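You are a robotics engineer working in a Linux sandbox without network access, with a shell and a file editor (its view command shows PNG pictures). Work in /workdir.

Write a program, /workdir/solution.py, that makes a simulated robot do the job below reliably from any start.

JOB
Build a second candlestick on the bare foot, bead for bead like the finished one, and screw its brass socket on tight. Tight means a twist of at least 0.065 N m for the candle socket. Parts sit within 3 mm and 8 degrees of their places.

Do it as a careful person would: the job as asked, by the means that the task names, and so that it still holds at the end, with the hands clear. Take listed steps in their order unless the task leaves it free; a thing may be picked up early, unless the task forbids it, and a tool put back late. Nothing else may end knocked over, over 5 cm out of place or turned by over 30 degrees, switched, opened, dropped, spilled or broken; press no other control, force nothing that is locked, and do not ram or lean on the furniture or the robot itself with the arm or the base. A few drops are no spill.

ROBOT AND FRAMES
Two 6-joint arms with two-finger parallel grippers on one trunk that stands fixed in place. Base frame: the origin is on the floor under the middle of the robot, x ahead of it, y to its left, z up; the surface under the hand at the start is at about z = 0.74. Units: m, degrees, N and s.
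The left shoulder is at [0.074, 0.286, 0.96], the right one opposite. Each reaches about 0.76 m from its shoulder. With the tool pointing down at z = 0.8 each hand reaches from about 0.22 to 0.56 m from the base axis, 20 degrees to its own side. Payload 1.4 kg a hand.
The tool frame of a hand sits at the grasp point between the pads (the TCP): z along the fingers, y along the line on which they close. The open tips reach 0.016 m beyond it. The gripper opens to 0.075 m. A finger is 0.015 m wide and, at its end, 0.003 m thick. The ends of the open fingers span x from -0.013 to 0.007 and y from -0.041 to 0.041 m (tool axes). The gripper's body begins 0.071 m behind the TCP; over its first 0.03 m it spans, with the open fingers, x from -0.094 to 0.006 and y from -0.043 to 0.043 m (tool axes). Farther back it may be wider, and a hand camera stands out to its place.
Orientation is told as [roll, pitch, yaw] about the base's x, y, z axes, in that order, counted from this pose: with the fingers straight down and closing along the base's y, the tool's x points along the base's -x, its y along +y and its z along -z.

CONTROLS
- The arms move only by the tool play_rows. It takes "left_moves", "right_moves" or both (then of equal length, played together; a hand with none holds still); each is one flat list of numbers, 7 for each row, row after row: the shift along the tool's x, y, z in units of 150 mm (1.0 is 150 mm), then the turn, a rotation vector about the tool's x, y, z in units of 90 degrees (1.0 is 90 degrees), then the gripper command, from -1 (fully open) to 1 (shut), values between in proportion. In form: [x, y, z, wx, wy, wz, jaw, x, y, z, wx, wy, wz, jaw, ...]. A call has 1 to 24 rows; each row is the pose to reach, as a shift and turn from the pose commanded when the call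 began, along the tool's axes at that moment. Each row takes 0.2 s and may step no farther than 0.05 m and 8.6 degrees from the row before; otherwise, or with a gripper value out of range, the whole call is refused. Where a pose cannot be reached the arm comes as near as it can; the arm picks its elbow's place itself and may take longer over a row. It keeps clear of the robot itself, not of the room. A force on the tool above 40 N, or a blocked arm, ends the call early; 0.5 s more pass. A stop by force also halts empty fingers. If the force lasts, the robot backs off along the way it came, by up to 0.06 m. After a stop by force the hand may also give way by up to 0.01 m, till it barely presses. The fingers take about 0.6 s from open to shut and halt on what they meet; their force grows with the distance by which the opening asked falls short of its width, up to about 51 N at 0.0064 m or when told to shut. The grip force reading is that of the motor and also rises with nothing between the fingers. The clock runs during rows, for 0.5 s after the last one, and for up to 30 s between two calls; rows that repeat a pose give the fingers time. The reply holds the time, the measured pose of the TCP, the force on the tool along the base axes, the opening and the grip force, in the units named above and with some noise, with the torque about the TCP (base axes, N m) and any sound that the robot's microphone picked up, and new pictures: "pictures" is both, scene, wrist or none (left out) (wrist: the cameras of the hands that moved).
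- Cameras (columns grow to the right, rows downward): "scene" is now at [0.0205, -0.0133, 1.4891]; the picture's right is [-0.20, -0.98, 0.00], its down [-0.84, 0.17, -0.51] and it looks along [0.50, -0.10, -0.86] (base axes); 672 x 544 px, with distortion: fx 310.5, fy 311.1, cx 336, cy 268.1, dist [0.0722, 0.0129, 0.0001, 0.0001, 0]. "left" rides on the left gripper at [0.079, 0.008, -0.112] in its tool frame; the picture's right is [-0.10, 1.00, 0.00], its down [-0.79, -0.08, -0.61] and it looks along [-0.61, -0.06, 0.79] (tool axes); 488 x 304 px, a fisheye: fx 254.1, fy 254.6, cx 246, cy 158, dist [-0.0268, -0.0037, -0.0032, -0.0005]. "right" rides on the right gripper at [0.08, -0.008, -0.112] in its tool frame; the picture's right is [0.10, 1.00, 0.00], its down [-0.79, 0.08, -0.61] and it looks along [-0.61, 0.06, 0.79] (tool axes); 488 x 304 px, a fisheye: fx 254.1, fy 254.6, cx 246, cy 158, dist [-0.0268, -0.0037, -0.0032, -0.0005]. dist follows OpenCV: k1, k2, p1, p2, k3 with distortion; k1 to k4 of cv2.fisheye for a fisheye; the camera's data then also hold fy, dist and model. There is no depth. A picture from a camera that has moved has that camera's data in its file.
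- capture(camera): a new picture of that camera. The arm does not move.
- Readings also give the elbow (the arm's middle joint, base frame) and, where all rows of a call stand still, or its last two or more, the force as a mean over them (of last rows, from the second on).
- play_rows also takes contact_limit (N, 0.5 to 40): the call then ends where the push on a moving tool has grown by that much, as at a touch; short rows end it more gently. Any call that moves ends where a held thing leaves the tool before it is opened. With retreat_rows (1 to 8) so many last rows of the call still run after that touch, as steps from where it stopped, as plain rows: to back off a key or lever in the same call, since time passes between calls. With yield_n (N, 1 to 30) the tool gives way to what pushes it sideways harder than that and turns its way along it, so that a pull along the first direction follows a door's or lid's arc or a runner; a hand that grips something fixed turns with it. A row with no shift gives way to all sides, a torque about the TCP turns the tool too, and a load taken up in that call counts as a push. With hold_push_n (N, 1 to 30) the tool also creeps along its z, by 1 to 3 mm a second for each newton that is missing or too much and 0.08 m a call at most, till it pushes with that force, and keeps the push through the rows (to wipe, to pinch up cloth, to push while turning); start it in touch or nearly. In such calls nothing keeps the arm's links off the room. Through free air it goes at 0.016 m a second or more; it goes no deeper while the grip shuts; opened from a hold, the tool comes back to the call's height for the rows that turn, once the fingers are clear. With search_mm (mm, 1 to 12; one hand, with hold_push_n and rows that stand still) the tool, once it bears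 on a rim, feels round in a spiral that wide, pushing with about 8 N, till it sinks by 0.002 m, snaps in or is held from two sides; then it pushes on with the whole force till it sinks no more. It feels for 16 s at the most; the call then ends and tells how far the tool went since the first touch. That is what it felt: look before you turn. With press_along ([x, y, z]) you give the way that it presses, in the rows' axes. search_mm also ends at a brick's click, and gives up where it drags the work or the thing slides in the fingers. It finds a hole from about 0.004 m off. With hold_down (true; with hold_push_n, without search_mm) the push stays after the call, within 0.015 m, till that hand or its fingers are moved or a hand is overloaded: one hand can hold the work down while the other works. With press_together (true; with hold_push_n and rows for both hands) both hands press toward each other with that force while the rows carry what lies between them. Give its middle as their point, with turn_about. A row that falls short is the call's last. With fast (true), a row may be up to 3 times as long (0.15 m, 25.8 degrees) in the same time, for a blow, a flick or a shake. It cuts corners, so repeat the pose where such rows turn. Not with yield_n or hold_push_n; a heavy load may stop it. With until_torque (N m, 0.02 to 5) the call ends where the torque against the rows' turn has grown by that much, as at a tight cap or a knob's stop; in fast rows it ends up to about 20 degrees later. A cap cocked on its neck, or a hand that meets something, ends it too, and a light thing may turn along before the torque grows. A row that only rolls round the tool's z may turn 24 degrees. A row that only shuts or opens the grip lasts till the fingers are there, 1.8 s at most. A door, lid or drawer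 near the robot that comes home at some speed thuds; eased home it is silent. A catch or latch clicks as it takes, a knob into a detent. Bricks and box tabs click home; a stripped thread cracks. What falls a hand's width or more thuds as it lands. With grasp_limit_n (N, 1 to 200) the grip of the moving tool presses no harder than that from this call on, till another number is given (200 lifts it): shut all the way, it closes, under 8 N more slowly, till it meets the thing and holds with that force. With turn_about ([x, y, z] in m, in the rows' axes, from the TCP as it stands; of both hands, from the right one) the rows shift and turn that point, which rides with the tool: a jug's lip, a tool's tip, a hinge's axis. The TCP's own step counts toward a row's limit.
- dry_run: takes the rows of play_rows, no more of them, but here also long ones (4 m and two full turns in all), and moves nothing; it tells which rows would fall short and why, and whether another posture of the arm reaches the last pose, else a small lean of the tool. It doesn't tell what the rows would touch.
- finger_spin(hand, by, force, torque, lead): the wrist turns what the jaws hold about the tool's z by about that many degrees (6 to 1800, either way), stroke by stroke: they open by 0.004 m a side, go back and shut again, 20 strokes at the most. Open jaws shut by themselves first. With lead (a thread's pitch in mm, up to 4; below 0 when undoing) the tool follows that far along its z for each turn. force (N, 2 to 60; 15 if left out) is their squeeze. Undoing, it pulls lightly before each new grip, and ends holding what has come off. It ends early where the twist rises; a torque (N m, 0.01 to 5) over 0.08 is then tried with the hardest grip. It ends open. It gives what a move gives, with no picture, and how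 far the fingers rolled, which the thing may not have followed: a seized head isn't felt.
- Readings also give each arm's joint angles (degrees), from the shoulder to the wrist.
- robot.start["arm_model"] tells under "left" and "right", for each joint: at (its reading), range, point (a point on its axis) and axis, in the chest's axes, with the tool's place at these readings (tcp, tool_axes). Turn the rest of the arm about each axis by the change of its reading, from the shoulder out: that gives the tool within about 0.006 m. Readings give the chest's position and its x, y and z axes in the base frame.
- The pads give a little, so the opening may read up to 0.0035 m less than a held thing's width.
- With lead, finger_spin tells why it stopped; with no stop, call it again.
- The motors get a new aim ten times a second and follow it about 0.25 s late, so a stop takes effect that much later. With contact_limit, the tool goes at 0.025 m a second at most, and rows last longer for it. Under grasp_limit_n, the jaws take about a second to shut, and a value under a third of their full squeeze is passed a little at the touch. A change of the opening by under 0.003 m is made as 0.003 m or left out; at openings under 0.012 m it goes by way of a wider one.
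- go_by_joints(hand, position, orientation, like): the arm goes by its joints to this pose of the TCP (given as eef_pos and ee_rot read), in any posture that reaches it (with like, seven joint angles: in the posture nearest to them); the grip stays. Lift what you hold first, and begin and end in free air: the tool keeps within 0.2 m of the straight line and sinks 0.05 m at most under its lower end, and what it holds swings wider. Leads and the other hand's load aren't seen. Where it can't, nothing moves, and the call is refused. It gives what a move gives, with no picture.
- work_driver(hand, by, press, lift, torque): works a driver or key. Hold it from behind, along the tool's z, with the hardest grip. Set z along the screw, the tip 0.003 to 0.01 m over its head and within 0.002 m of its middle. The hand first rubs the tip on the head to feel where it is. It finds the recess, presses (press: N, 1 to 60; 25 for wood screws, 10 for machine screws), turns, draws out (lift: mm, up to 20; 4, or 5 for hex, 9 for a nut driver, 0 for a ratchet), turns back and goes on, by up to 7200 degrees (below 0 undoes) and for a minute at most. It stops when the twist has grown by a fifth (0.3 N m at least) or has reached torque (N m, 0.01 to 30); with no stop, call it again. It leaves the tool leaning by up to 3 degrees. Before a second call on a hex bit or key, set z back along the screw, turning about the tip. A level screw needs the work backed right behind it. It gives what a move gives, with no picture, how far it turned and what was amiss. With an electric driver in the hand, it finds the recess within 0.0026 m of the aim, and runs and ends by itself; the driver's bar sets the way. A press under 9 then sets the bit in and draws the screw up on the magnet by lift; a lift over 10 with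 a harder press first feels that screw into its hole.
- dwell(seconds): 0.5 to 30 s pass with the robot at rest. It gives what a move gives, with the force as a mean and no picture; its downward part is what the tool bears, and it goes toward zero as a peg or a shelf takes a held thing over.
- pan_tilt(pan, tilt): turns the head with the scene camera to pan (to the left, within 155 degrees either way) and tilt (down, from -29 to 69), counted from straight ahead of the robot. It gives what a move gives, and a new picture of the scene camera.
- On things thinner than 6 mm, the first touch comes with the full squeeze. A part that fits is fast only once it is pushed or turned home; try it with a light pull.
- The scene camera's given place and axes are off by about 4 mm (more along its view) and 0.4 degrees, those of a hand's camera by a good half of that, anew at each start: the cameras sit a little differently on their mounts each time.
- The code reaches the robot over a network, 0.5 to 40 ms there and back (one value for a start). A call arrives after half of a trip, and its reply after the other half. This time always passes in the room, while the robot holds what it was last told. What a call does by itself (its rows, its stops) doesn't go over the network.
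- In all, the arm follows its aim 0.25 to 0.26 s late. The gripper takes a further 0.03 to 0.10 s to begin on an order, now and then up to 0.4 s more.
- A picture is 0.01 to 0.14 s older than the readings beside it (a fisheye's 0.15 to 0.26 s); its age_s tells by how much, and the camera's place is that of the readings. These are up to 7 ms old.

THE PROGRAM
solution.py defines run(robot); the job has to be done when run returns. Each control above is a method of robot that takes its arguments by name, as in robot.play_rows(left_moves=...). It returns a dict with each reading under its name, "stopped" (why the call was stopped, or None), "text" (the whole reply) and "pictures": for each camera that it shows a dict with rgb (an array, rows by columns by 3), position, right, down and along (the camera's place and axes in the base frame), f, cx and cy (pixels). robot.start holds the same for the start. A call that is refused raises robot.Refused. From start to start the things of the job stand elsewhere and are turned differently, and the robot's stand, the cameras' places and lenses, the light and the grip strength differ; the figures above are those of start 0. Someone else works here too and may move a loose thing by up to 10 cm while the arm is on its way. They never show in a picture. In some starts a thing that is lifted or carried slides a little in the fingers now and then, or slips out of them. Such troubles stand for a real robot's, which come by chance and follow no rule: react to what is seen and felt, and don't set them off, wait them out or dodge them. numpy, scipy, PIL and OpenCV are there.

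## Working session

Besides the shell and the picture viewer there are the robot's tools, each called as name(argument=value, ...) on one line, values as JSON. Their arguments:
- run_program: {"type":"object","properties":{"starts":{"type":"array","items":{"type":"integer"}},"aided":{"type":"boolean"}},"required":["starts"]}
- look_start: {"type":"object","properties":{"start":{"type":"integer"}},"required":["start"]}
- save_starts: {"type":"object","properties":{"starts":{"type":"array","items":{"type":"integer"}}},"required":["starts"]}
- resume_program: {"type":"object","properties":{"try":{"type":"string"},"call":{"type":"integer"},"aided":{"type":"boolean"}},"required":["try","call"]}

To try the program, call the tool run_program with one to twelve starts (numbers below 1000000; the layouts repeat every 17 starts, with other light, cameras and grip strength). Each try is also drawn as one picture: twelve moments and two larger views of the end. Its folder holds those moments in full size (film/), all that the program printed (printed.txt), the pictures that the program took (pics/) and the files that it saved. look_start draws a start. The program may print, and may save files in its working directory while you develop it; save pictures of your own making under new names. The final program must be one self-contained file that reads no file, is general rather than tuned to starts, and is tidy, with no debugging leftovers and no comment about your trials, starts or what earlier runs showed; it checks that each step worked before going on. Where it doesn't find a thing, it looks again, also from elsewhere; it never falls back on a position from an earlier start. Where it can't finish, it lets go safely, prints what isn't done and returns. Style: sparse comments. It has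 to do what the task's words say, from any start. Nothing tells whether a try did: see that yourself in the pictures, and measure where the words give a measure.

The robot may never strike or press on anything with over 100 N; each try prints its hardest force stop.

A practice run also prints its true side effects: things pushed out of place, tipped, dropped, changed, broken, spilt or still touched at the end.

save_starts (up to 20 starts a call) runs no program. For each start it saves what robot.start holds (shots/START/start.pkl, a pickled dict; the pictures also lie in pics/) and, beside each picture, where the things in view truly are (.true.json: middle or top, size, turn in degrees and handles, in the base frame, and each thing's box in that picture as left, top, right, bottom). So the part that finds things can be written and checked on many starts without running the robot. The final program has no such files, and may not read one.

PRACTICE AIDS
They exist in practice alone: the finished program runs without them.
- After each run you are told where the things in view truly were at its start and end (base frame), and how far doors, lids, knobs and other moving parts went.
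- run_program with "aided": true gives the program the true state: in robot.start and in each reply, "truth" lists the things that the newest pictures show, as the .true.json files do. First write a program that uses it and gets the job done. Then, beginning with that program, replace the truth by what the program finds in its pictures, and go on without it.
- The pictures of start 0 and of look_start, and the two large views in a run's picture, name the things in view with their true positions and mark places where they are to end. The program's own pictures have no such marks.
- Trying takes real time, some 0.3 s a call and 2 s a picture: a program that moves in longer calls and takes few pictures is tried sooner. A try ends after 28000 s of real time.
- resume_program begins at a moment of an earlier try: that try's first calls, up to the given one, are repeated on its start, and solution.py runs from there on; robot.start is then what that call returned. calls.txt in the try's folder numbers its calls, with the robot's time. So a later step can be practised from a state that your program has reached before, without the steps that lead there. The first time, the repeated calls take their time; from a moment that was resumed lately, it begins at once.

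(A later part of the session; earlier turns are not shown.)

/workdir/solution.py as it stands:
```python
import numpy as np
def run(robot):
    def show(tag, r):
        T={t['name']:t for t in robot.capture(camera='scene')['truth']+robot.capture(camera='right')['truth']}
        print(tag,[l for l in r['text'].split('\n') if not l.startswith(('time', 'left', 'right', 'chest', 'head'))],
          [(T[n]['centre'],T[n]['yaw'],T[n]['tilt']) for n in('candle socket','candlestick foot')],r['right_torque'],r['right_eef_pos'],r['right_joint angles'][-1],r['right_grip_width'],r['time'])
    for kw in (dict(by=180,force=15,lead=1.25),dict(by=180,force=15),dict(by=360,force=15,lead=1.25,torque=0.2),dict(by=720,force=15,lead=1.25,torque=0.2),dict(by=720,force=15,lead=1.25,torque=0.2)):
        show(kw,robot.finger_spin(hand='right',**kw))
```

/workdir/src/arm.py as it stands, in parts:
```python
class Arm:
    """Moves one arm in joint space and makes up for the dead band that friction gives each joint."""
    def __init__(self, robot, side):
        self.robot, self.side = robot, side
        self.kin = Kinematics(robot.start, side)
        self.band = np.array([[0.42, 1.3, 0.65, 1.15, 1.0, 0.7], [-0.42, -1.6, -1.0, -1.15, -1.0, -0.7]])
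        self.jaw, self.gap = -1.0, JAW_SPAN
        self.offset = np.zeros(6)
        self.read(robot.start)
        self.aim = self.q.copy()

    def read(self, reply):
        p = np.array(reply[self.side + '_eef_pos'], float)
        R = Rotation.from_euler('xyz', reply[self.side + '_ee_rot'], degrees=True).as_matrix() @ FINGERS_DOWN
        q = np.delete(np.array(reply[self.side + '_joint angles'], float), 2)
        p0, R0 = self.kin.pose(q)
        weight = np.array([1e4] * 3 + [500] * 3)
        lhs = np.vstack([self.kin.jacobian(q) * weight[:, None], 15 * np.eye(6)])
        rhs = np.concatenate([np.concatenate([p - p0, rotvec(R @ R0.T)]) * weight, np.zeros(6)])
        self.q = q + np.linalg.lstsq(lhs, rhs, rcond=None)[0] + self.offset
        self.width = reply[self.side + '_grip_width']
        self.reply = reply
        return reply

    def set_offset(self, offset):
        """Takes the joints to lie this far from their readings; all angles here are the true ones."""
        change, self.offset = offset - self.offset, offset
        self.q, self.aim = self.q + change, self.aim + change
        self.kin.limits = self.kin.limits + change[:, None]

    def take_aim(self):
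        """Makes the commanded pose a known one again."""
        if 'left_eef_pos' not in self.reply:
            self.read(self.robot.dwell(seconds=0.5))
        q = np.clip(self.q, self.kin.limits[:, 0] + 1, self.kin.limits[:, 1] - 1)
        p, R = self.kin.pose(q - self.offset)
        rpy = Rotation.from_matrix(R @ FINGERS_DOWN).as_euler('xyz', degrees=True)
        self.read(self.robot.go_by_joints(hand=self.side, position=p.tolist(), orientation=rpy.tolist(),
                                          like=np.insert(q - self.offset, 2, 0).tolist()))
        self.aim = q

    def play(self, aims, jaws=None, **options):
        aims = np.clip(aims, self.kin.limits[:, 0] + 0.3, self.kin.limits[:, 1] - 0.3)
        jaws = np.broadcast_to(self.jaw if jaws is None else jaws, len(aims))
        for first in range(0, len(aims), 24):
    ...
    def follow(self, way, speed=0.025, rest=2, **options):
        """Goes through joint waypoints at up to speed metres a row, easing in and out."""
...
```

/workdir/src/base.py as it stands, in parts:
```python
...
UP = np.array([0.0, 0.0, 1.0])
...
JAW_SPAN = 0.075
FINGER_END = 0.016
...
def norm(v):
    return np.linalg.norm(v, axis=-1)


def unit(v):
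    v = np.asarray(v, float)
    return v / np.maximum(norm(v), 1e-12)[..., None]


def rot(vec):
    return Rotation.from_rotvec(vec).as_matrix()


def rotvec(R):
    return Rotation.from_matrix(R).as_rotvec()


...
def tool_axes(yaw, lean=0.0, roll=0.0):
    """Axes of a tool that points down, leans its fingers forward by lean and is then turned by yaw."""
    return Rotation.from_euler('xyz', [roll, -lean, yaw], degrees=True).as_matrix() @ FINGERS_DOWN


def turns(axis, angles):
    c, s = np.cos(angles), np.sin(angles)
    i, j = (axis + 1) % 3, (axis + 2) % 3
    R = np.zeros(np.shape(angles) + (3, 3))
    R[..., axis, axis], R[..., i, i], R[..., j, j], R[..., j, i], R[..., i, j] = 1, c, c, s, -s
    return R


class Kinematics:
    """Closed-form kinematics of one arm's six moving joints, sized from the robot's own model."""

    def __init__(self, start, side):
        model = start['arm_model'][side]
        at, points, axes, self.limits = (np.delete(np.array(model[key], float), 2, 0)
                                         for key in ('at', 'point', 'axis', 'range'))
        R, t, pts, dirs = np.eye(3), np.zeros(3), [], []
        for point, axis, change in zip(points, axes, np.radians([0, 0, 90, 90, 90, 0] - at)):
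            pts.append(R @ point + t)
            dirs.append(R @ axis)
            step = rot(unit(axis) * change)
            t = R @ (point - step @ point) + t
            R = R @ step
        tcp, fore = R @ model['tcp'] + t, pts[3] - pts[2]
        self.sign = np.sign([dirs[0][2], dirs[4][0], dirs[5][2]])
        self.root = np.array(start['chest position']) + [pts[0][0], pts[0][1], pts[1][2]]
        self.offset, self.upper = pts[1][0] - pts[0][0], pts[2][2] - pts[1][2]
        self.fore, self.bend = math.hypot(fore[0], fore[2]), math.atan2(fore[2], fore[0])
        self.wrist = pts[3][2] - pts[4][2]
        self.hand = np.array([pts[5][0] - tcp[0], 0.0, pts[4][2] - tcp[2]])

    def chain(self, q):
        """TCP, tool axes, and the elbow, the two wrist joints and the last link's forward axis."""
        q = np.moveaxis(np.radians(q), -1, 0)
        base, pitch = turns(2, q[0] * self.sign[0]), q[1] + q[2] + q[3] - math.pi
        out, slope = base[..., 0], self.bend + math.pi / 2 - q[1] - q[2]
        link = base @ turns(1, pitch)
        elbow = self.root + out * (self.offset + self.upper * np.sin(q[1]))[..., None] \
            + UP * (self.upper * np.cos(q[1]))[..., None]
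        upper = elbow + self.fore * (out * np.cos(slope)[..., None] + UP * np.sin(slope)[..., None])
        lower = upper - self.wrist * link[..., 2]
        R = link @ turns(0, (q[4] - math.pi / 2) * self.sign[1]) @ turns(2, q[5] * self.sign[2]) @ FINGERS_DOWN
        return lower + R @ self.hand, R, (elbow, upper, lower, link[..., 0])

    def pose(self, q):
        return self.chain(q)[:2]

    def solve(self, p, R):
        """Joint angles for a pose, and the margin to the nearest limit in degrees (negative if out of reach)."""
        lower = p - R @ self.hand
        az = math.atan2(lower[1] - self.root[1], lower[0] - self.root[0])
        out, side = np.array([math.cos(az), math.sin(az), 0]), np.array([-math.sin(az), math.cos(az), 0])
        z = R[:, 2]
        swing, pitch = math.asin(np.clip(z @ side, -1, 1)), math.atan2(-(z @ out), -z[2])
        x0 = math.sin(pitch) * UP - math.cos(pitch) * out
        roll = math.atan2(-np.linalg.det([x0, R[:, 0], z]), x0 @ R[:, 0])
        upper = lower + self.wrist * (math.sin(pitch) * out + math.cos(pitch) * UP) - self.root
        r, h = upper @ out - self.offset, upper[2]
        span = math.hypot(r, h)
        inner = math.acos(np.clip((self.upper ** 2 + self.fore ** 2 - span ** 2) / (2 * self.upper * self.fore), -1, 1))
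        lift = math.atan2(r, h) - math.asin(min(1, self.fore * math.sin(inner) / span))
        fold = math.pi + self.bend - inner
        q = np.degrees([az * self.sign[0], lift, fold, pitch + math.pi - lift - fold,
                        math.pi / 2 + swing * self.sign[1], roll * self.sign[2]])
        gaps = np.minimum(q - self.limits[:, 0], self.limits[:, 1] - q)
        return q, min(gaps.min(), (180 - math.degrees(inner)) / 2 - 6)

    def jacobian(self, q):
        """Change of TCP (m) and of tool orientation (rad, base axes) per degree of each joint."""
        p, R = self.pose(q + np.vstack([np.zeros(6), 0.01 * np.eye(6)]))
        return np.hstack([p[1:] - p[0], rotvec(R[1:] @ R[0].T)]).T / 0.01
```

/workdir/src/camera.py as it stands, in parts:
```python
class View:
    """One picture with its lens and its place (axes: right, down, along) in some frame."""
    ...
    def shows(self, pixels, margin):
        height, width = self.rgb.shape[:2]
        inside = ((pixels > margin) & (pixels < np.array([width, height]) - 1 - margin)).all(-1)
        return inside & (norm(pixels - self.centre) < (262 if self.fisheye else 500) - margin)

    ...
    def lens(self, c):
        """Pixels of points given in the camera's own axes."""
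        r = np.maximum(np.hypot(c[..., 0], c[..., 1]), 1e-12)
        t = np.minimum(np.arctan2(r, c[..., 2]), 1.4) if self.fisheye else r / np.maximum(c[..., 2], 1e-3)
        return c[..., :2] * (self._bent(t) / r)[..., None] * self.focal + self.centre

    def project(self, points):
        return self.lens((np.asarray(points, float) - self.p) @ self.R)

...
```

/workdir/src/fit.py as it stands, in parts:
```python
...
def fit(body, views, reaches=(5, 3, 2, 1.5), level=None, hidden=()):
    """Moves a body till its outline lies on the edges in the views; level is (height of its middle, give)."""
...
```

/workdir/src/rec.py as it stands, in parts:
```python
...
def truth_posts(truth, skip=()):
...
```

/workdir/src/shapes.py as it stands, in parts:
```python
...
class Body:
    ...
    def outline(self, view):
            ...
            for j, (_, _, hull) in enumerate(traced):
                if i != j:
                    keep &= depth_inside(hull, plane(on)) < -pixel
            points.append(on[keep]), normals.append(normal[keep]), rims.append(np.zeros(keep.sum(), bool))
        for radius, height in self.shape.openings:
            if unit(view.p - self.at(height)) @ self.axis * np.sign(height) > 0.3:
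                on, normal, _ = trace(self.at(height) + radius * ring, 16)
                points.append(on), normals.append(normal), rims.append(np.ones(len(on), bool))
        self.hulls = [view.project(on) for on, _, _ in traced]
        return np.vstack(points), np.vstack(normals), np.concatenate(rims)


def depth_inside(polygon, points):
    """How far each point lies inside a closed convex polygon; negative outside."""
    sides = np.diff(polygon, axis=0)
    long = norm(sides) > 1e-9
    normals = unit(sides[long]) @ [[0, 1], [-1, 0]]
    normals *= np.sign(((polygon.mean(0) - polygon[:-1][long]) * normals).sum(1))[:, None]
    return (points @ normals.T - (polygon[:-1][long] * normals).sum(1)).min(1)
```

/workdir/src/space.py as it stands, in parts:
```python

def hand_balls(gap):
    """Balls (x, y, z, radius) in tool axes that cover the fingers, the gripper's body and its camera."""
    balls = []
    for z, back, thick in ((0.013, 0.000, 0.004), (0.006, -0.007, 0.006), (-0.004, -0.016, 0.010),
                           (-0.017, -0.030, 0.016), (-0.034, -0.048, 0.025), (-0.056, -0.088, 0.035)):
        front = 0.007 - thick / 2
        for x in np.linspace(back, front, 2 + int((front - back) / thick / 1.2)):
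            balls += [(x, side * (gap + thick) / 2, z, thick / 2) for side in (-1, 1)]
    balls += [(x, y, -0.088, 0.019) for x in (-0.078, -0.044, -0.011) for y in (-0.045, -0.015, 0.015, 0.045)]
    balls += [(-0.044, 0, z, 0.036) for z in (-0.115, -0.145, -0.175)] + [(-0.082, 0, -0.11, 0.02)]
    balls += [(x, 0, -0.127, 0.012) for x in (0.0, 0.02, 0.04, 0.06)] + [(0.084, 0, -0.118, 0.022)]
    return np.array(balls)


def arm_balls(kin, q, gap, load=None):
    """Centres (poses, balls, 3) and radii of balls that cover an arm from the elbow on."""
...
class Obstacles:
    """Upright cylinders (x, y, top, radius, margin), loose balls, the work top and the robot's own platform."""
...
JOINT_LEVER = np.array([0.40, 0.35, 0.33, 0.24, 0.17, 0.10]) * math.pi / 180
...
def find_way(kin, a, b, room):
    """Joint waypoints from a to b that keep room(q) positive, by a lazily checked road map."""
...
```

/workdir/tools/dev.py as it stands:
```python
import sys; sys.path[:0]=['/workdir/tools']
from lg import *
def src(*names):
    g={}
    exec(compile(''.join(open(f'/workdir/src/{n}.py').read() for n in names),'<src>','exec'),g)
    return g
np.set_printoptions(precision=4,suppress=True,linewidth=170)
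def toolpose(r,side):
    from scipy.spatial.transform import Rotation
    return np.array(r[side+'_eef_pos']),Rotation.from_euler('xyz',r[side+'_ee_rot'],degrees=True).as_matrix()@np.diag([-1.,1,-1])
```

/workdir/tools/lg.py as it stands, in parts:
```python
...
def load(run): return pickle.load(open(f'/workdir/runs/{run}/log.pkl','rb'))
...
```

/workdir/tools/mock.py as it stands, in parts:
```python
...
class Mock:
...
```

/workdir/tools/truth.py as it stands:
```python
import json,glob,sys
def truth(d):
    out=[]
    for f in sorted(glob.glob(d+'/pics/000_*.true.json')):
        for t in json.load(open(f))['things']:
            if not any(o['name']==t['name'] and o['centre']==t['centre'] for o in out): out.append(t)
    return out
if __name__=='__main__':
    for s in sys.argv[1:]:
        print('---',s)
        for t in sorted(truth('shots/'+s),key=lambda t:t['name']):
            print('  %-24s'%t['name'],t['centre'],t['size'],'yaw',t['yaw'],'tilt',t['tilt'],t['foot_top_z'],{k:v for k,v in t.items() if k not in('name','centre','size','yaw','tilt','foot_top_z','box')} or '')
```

```bash
cd /workdir
python3 - <<'E'
s=open('/workdir/src/base.py').read()
s=s.replace('''    """Closed-form kinematics of one arm's six moving joints, sized from the robot's own model."""
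''','''    """Closed-form kinematics of one arm's six moving joints, sized from the robot's own model.

    errors holds the offsets of the joint readings (degrees) and the shift (mm) and tilt (degrees) of the arm's root.
    """
''')
s=s.replace('''        self.hand = np.array([pts[5][0] - tcp[0], 0.0, pts[4][2] - tcp[2]])
''','''        self.hand = np.array([pts[5][0] - tcp[0], 0.0, pts[4][2] - tcp[2]])
        self.set_errors(np.zeros(12))

    def set_errors(self, errors):
        self.offsets, self.base, self.tilt = errors[:6], self.root + errors[6:9] / 1000, rot(np.radians(errors[9:12]))
''')
s=s.replace("q = np.moveaxis(np.radians(q), -1, 0)","q = np.moveaxis(np.radians(q + self.offsets), -1, 0)")
s=s.replace('''        base, pitch = turns(2, q[0] * self.sign[0]), q[1] + q[2] + q[3] - math.pi
        out, slope = base[..., 0], self.bend + math.pi / 2 - q[1] - q[2]
        link = base @ turns(1, pitch)
        elbow = self.root + out * (self.offset + self.upper * np.sin(q[1]))[..., None] \\
            + UP * (self.upper * np.cos(q[1]))[..., None]
        upper = elbow + self.fore * (out * np.cos(slope)[..., None] + UP * np.sin(slope)[..., None])
''','''        turret, pitch = self.tilt @ turns(2, q[0] * self.sign[0]), q[1] + q[2] + q[3] - math.pi
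        out, up, slope = turret[..., 0], turret[..., 2], self.bend + math.pi / 2 - q[1] - q[2]
        link = turret @ turns(1, pitch)
        elbow = self.base + out * (self.offset + self.upper * np.sin(q[1]))[..., None] \\
            + up * (self.upper * np.cos(q[1]))[..., None]
        upper = elbow + self.fore * (out * np.cos(slope)[..., None] + up * np.sin(slope)[..., None])
''')
s=s.replace('''        lower = p - R @ self.hand
        az = math.atan2(lower[1] - self.root[1], lower[0] - self.root[0])''','''        lower, R = (p - R @ self.hand - self.base) @ self.tilt, self.tilt.T @ R
        az = math.atan2(lower[1], lower[0])''')
s=s.replace("math.cos(pitch) * UP) - self.root","math.cos(pitch) * UP)")
s=s.replace("math.pi / 2 + swing * self.sign[1], roll * self.sign[2]])","math.pi / 2 + swing * self.sign[1], roll * self.sign[2]]) - self.offsets")
s=s.replace('''    def jacobian(self, q):''','''    def bearing(self, p):
        return math.degrees(math.atan2(p[1] - self.base[1], p[0] - self.base[0]))

    def distance(self, p):
        return norm((p - self.base)[..., :2])

    def jacobian(self, q):''')
open('/workdir/src/base.py','w').write(s)

s=open('/workdir/src/arm.py').read()
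a=s.index("    def set_offset"); b=s.index("    def take_aim")
s=s[:a]+s[b:]
s=s.replace("        self.offset = np.zeros(6)\n","").replace(" + self.offset\n","\n").replace(" - self.offset","")
s=s.replace("self.kin = Kinematics(robot.start, side)","self.plain, self.kin = Kinematics(robot.start, side), Kinematics(robot.start, side)")
s=s.replace("p0, R0 = self.kin.pose(q)\n        weight","p0, R0 = self.plain.pose(q)\n        weight").replace("self.kin.jacobian(q) * weight","self.plain.jacobian(q) * weight")
s=s.replace("        p, R = self.kin.pose(q)\n        rpy","        p, R = self.plain.pose(q)\n        rpy").replace("self.kin.pose(self.aim), self.kin.pose(aims[part])","self.plain.pose(self.aim), self.plain.pose(aims[part])")
open('/workdir/src/arm.py','w').write(s)
E
python3 - <<'E'
import sys,pickle; sys.path.insert(0,'/workdir/tools')
from dev import *
globals().update(src('base','camera'))
st=pickle.load(open('/workdir/shots/0/start.pkl','rb')); k=Kinematics(st,'left'); k.set_errors(np.random.default_rng(0).normal(size=12)*3)
q=np.array([20,30,80,50,70,30.]); print(k.solve(*k.pose(q)),k.limits.T,k.hand,k.wrist,k.upper,k.fore)
print(st['pictures']['left'].keys())
for run in ['008_start4']:
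  for side in('left','right'):
    M=[]
    for n,kw,r,t in load(run):
        if side in (r.get('pictures') or {}) and side+'_eef_pos' in r:
            v=View(r['pictures'][side]); p,R=toolpose(r,side); M.append([*(R.T@(v.p-p)*1000),*np.degrees(rotvec(R.T@v.R))]); 
    print(side,np.mean(M,0),np.std(M,0)); print(r['pictures'] and list(r['pictures'].values())[0]['position'],v.p,v.R[0])
E
```

```text
(array([20., 30., 80., 50., 70., 30.]), 28.07656856064944) [[-148.  -88.    2.  -88.    2. -118.]
 [ 173.  118.  175.   88.  178.  118.]] [0.044  0.     0.1663] 0.07402324785768033 0.2639885412920815 0.25229310151910894
dict_keys(['position', 'right', 'down', 'along', 'f', 'cx', 'cy', 'fy', 'dist', 'model', 'age_s', 'rgb'])
left [  78.9943    7.2023 -113.1015  -28.4533  -31.397    91.7302] [0.545  0.3009 0.2629 0.0507 0.0356 0.0259]
{} [0.2737 0.1474 0.9605] [-0.3185  0.5358  0.782 ]
right [  79.5513   -7.4454 -112.0577  -30.5493  -27.7174   81.0577] [0.2989 0.217  0.1538 0.0403 0.0412 0.0301]
{} [0.249  0.0284 1.0193] [-0.6501  0.5068  0.5661]
```

```bash
cd /workdir; python3 - <<'E'
import sys,pickle; sys.path.insert(0,'/workdir/tools')
from dev import *
globals().update(src('base','camera'))
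np.set_printoptions(precision=2)
for run,side in [('008_start4','left'),('010_start4','right')]:
    L=load(run);k=Kinematics(L[0][2],side);c=0
    for n,kw,r,t in L:
        if side+'_eef_pos' in r: last=r
        if side in (r.get('pictures') or {}):
            r2=last
            v=View(r['pictures'][side]); p,R=toolpose(r2,side); q=np.delete(r2[side+'_joint angles'],2); c+=1
            if c<13: print(n[:4],q,R.T@(v.p-p)*1000,(k.pose(q)[0]-p)*1000,np.degrees(rotvec(k.pose(q)[1]@R.T)))
E
```

```text
star [12.8  8.6 98.  72.8 90.4 12.3] [  79.67    6.93 -113.06] [-0.01  0.17 -0.43] [ 0.06  0.03 -0.1 ]
play [ 41.9  24.9 101.9  27.2  83.8 -12.6] [  78.56    7.33 -112.83] [0.45 0.35 0.  ] [ 0.05 -0.03 -0.02]
play [ 36.2  23.9  95.6  59.3 123.1  87.6] [  79.59    7.55 -113.47] [-0.03  0.34 -0.34] [0.03 0.01 0.04]
play [  9.4  13.8 127.5  29.1  90.6   4.5] [  79.55    6.78 -113.26] [-0.16 -0.28  0.14] [-0.06 -0.01 -0.05]
play [ 46.2  31.6  95.9  31.  103.   29.4] [  78.61    6.89 -113.1 ] [0.42 0.12 0.15] [-0.03  0.05  0.02]
play [  1.    1.7 116.2  54.5  62.7 -73.4] [  78.11    7.67 -112.5 ] [ 0.22 -0.08  0.13] [0.04 0.01 0.  ]
play [25.2 36.8 93.8 48.4 89.8 -4.3] [  79.51    7.15 -113.08] [ 0.19 -0.32  0.19] [-0.08 -0.09 -0.1 ]
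play [ 45.   14.8 130.1  16.9 118.3  55. ] [  79.32    7.48 -113.19] [ 0.13  0.18 -0.09] [-0.02 -0.04 -0.04]
play [  8.6  10.6 133.8  20.3  86.6 -12.6] [  78.86    6.79 -112.94] [-0.02 -0.04 -0.14] [0.02 0.03 0.03]
play [ 35.1  27.7  90.5  68.7  91.4 -11.4] [  79.01    7.04 -113.11] [0.13 0.11 0.05] [0.03 0.03 0.02]
play [ 35.1  18.  106.8  52.9  93.1  50.7] [  79.68    7.19 -113.06] [ 0.09  0.4  -0.17] [-0.03  0.04  0.05]
play [ 34.9  26.5 109.8  43.7  90.1 -40.5] [  78.51    7.31 -113.16] [-0.12 -0.28  0.27] [-0.01 -0.08 -0.1 ]
star [42.8 13.8 91.5 74.2 91.  42. ] [  79.66   -7.78 -112.  ] [-0.27 -0.12 -0.18] [-0.01  0.06  0.1 ]
capt [39.  39.8 61.9 46.6 92.9  3.3] [  79.23   -7.2  -112.32] [0.14 0.02 0.13] [ 0.03  0.01 -0.06]
capt [38.9 49.2 57.1 41.9 93.   3.3] [  79.45   -7.38 -111.92] [ 0.05 -0.25 -0.67] [-0.08  0.05 -0.01]
capt [38.9 49.2 57.1 41.9 93.2  3.3] [  79.59   -7.41 -111.86] [ 0.11 -0.21 -0.55] [-0.01  0.09  0.04]
capt [39.1 52.2 47.1 54.3 93.4  3.6] [  79.52   -7.38 -111.67] [-0.1   0.2  -0.13] [ 0.03 -0.05 -0.02]
capt [ 47.7   1.  119.8  32.8  92.9   3.7] [  79.55   -7.24 -112.07] [-0.25  0.28  0.24] [ 0.05  0.01 -0.01]
capt [27.8 62.6 47.2 58.7 92.4  3.7] [  79.23   -6.96 -112.17] [0.37 0.26 0.14] [-0.03 -0.05 -0.08]
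capt [27.6 65.4 50.6 52.8 92.1  3.4] [  79.83   -7.24 -111.97] [-0.27  0.27 -0.22] [-0.02 -0.01 -0.07]
capt [27.6 65.4 51.  52.8 92.   3.3] [  79.9    -7.57 -112.11] [ 0.38 -0.11  0.63] [ 0.07 -0.08  0.05]
capt [27.3 64.8 43.8 61.4 92.   2.9] [  79.61   -7.53 -111.91] [-0.23 -0.47 -0.34] [-0.03  0.11  0.06]
capt [ 46.5   9.  101.9  57.9  92.7   2.5] [  79.7    -7.03 -111.8 ] [-0.27  0.03 -0.08] [ 0.   -0.01 -0.05]
capt [ 47.8  10.6 102.8  54.9  92.9   3.7] [  79.43   -7.5  -112.12] [0.4  0.03 0.3 ] [ 0.02 -0.06  0.02]
```

```bash
cd /workdir; python3 - <<'E'
import sys,pickle; sys.path.insert(0,'/workdir/tools')
from dev import *
globals().update(src('base','camera'))
np.set_printoptions(precision=3)
L=load('011_start4')
A=np.array([[*np.array(r['left_eef_pos'])*1000,*r['left_ee_rot'],*r['left_joint angles']] for n,kw,r,t in L[12:] if 'left_eef_pos' in r]); print(A.std(0))
from scipy.optimize import least_squares
for run,side in [('008_start4','left'),('008_start4','right'),('008_start24','left')]:
    L=load(run);k=Kinematics(L[0][2],side);D=[]
    for n,kw,r,t in L:
        if side in (r.get('pictures') or {}) and side+'_eef_pos' in r:
            v=View(r['pictures'][side]); D.append((np.delete(r[side+'_joint angles'],2),v.p,v.R,*toolpose(r,side)))
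    Q=np.array([d[0] for d in D]); P,R=k.pose(Q)
    mR=Rotation.from_matrix([R[i].T@d[2] for i,d in enumerate(D)]).mean().as_matrix()
    Rt=np.array([d[2]@mR.T for d in D])
    m1=np.array([Rt[i].T@(d[1]-P[i]) for i,d in enumerate(D)])*1000; m2=np.array([Rt[i].T@(d[1]-d[3]) for i,d in enumerate(D)])*1000
    q2=np.array([k.solve(d[1]-Rt[i]@m1.mean(0)/1000,Rt[i])[0] for i,d in enumerate(D)])
    print(side,m1.std(0),m2.std(0),'q from camera - q',(q2-Q).std(0))
    X=np.c_[Rt[:,2,:],np.ones(len(D))]; c=np.linalg.lstsq(X,m2,rcond=None)[0]; print(c.T,(m2-X@c).std(0))
E
```

```text
[0.156 0.077 0.169 0.018 0.186 0.025 0.044 0.165 0.    0.15  0.14  0.084 0.061]
left [0.654 0.397 0.297] [0.586 0.322 0.246] q from camera - q [0.053 0.083 0.113 0.052 0.037 0.035]
[[  -0.244  -98.999   -2.215   76.915]
 [  -0.293   37.475    0.169    7.196]
 [  -0.253    5.81     0.745 -112.483]] [0.517 0.297 0.224]
right [0.343 0.236 0.233] [0.256 0.167 0.16 ] q from camera - q [0.03  0.085 0.151 0.092 0.04  0.037]
[[   0.689   12.37     2.342   81.915]
 [  -0.727    7.289   -1.4     -8.906]
 [  -0.089   -5.174   -0.39  -112.471]] [0.24  0.131 0.158]
left [0.486 0.476 0.226] [0.339 0.422 0.209] q from camera - q [0.072 0.08  0.131 0.063 0.039 0.084]
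[[   1.431   -3.121    2.077   81.991]
 [   1.349   -2.449    3.817   11.477]
 [  -0.009   10.772   -0.662 -113.663]] [0.26  0.402 0.204]
```

```bash
cd /workdir; python3 - <<'E'
s=open('/workdir/src/space.py').read()
s=s.replace('''def hand_balls(gap):''','''# a finger's sections from its end to its root: z, x of its back, thickness; its front lies at x = 0.007
FINGER = np.array([(0.016, -0.002, 0.003), (0.006, -0.009, 0.006), (-0.004, -0.016, 0.010),
                   (-0.017, -0.030, 0.016), (-0.034, -0.048, 0.025), (-0.056, -0.088, 0.035)])


def hand_blocks(gap):
    """Corners of convex blocks, in tool axes, that hide things from the hand's camera."""
    blocks = [[(x, y, z) for x in (-0.1, 0.008) for y in (-0.06, 0.06) for z in (-0.066, -0.1)]]
    for side in (-1, 1):
        sections = [[(x, side * (gap / 2 + y), z) for x in (0.007, back) for y in (0, thick)] for z, back, thick in FINGER]
        blocks += [sum(sections[:3], []), sum(sections[2:], [])]
    return [np.array(block) for block in blocks]


def hand_balls(gap):''')
s=s.replace('''    for z, back, thick in ((0.013, 0.000, 0.004), (0.006, -0.007, 0.006), (-0.004, -0.016, 0.010),
                           (-0.017, -0.030, 0.016), (-0.034, -0.048, 0.025), (-0.056, -0.088, 0.035)):
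        front = 0.007 - thick / 2
''','''    for z, back, thick in FINGER:
        front, z = 0.007 - thick / 2, min(z, FINGER_END - thick / 2)
''')
open('/workdir/src/space.py','w').write(s)
s=open('/workdir/src/arm.py').read()
s=s.replace('''        self.aim = self.q.copy()

''','''        self.aim = self.q.copy()
        self.lens = View(robot.start['pictures'][side])
        p, R = self.plain.pose(self.q)
        self.mount = R.T @ (self.lens.p - p), R.T @ self.lens.R
        self.set_errors(np.zeros(18))

    def set_errors(self, errors):
        """Those of Kinematics, then the shift (mm) and turn (degrees) of the camera on its mount."""
        self.errors = errors
        self.kin.set_errors(errors[:12])
        self.eye, self.eye_axes = self.mount[0] + errors[12:15] / 1000, self.mount[1] @ rot(np.radians(errors[15:]))

    def camera(self, q):
        p, R = self.kin.pose(q)
        return p + R @ self.eye, R @ self.eye_axes

    def pixels(self, q, points):
        """Where points (poses, n, 3) show in the hand's camera at the poses q."""
        p, R = self.camera(q)
        return self.lens.lens((points - p[:, None]) @ R)

    def hulls(self, gap):
        return [hull_of(self.lens.lens((block - self.eye) @ self.eye_axes)) for block in hand_blocks(gap)]

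    def look(self):
        view = View(self.play(self.aim[None], pictures='wrist')['pictures'][self.side])
        view.arm, view.q, view.gap = self, self.q, self.width
        return self.place(view)

    def place(self, view):
        view.p, view.R = self.camera(view.q)
        view.covered = self.hulls(view.gap)
        return view

''')
open('/workdir/src/arm.py','w').write(s)
s=open('/workdir/src/shapes.py').read()
s+='''

def hull_of(pixels):
    hull = cv2.convexHull(np.asarray(pixels, np.float32))[:, 0].astype(float)
    return np.vstack([hull, hull[:1]])
'''
s=s.replace("self.hulls = [view.project(on) for on, _, _ in traced]\n        ","")
open('/workdir/src/shapes.py','w').write(s)
E
cat > src/calib.py <<'E'


# how far off the joint readings (degrees), the arm's root (mm, degrees) and the camera's mount (mm, degrees) tend to be
ARM_DOUBT = np.array([2.5] * 6 + [8.0] * 3 + [0.8] * 3 + [2.5, 1.3, 3.0] + [0.3] * 3)


def in_sight(arm, pixels, gap, margin):
    flat = pixels.reshape(-1, 2)
    free = arm.lens.shows(flat, margin)
    for hull in arm.hulls(gap):
        free &= depth_inside(hull, flat) < -margin
    return free.reshape(pixels.shape[:-1])


def telling_poses(arm, marks, room, count):
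    """Poses from which the marks tell the most about the arm's errors, in a short order."""
    rng = np.random.default_rng(1)
    poses = []
    while len(poses) < 500:
        mark = marks[rng.integers(len(marks))]
        R = tool_axes(arm.kin.bearing(mark) + rng.uniform(-85, 85), rng.uniform(-25, 40), rng.uniform(-25, 25))
        ray = R @ arm.eye_axes @ unit([rng.uniform(-0.5, 0.5), rng.uniform(-0.5, 0), 1])
        q, margin = arm.kin.solve(mark - ray * rng.uniform(0.19, 0.36) - R @ arm.eye, R)
        poses += [q] if margin > 8 else []
    poses = np.array(poses)
    poses = poses[room(poses) > 0]
    errors, pixels = arm.errors, arm.pixels(poses, marks[None])
    worth = in_sight(arm, pixels, JAW_SPAN, 25) & (norm(marks - arm.camera(poses)[0][:, None]) < 0.45)
    slopes = []
    for step in np.diag(ARM_DOUBT) / 100:
        arm.set_errors(errors + step)
        slopes.append(100 * (arm.pixels(poses, marks[None]) - pixels) * worth[..., None])
    arm.set_errors(errors)
    slopes = np.stack(slopes, -1).reshape(len(poses), -1, 18)
    gains, known, chosen = slopes.transpose(0, 2, 1) @ slopes, np.eye(18), []
    for _ in range(min(count, len(poses))):
        chosen.append(int(np.argmax(np.linalg.slogdet(known + gains)[1])))
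        known = known + gains[chosen[-1]]
        gains[chosen[-1]] = 0
    order = [arm.q]
    while chosen:
        nearest = min(chosen, key=lambda i: norm((poses[i] - order[-1]) * JOINT_LEVER))
        chosen.remove(nearest)
        order.append(poses[nearest])
    return order[1:]
E
cat > scratch/e8.py <<'E'

def experiment(robot):
    arms = [Arm(robot, 'left'), Arm(robot, 'right')]
    for a, s in zip(arms, (1, -1)):
        a.take_aim()
        a.park = a.kin.solve(np.array([0.22, s * 0.48, 1.0]), tool_axes(s * 30, 10))[0]
        a.follow([a.q, a.park])
    robot.tag = 'scene'
    truth = robot.pan_tilt(pan=0, tilt=58)['truth']
    robot.tag = ''
    marks = np.array([t['centre'] for t in truth if 'bead' in t['name'] or 'socket' in t['name']])
    posts = [p[:4] + (p[4] + 0.025,) for p in truth_posts(truth)]
    for a in arms:
        obs = Obstacles(posts, floor=0.80)
        room = lambda q: obs.room(*arm_balls(a.kin, q, JAW_SPAN))
        for q in telling_poses(a, marks, room, 7):
            way = find_way(a.kin, a.q, q, room)
            if way is None: print('no way'); continue
            try: a.follow(way)
            except Trouble as e: print(e); continue
            robot.tag = 'tour'; a.look(); robot.tag = ''
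        a.follow(find_way(a.kin, a.q, a.park, room))
    robot.tag = 'scene'; robot.capture(camera='scene')
E
cat > mk.sh <<'E'
#!/bin/sh
cd /workdir/src; cat base.py camera.py shapes.py fit.py space.py arm.py calib.py rec.py ../scratch/$1.py > ../solution.py; python3 -m py_compile ../solution.py
E
chmod +x mk.sh; ./mk.sh e8; time python3 tools/mock.py 4;  python3 tools/mock.py 12
```

```text
no way
no way
calls 40 time 101.20000000000073
calls 43 time 102.10000000000073
real	0m10.732s
user	0m10.836s
sys	0m0.060s
```

```bash
cd /workdir; cat > scratch/t1.py <<'E'
import sys,runpy,time; sys.path.insert(0,'/workdir/tools')
from mock import *
g=runpy.run_path('/workdir/solution.py'); globals().update(g)
np.set_printoptions(precision=2,suppress=True)
m=Mock(4); truth=m.truth
marks = np.array([t['centre'] for t in truth if 'bead' in t['name'] or 'socket' in t['name']])
posts = [p[:4] + (p[4] + 0.025,) for p in truth_posts(truth)]
for side in('left','right'):
    a=Arm(m,side); obs = Obstacles(posts, floor=0.80); room = lambda q: obs.room(*arm_balls(a.kin, q, JAW_SPAN))
    t=time.time(); P=telling_poses(a, marks, room, 7); print(time.time()-t)
    for q0,q in zip([a.q]+P,P):
        t=time.time(); w=find_way(a.kin,q0,q,room); print(q,a.kin.pose(q)[0],'%.3f'%room(q[None])[0],w and len(w),'%.2f'%(time.time()-t))
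E
python3 scratch/t1.py
```

```text
0.08146357536315918
[ 35.65  25.21 107.05  61.1  124.55  97.61] [0.34 0.17 0.85] 0.019 2 0.00
[ 54.08  33.37  90.88  63.89 103.67  -8.67] [0.29 0.06 0.87] 0.043 2 0.00
[ 52.55  57.4   58.89  47.01 129.42  85.03] [ 0.45 -0.09  0.83] 0.001 2 0.00
[ 32.87  49.83  42.37  78.34 100.65 -68.93] [0.51 0.09 0.95] 0.000 4 0.14
[-15.37  38.76  81.35  76.44  69.99   3.02] [0.38 0.33 0.89] 0.010 5 0.68
[ -4.44  -0.96 141.76   9.88  65.33 -23.19] [0.36 0.27 0.85] 0.028 3 0.02
[ 42.91   4.25 140.52  11.71 110.53  75.97] [0.31 0.1  0.83] 0.001 2 0.00
0.1091010570526123
[35.09 41.7  66.84 67.84 73.45 16.  ] [ 0.37 -0.01  0.9 ] 0.008 2 0.00
[ 49.52  55.28  55.99  53.41  78.15 -43.71] [0.39 0.1  0.83] 0.003 4 0.09
[ 59.49  52.35  59.5   59.68 129.43  64.37] [0.38 0.09 0.86] 0.032 2 0.00
[20.74 58.39 48.67 77.27 94.39 75.43] [ 0.49 -0.11  0.84] 0.012 3 1.72
[  9.97  39.07  92.12  34.39  49.82 -88.59] [ 0.51 -0.15  0.83] 0.002 3 0.02
[ 36.98  20.99 120.63   3.13  89.6   -2.56] [ 0.39 -0.05  0.83] 0.002 3 0.01
[ 27.08   0.03 145.08  -8.32  87.21  18.49] [ 0.36 -0.12  0.85] 0.022 2 0.00
```

```bash
cd /workdir; sed -i 's/poses = poses\[room(poses) > 0\]/poses = poses[room(poses) > 0.025]/; s/while len(poses) < 500/while len(poses) < 800/' src/calib.py; sed -i 's/p\[4\] + 0.025/p[4] + 0.012/; s/floor=0.80/floor=0.79/' scratch/e8.py; ./mk.sh e8; time python3 tools/mock.py 4;  python3 tools/mock.py 12; python3 tools/mock.py 11
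```

```text
calls 41 time 97.9000000000007
calls 43 time 105.90000000000077
no way
calls 41 time 97.50000000000068
real	0m0.986s
user	0m1.123s
sys	0m0.028s
```

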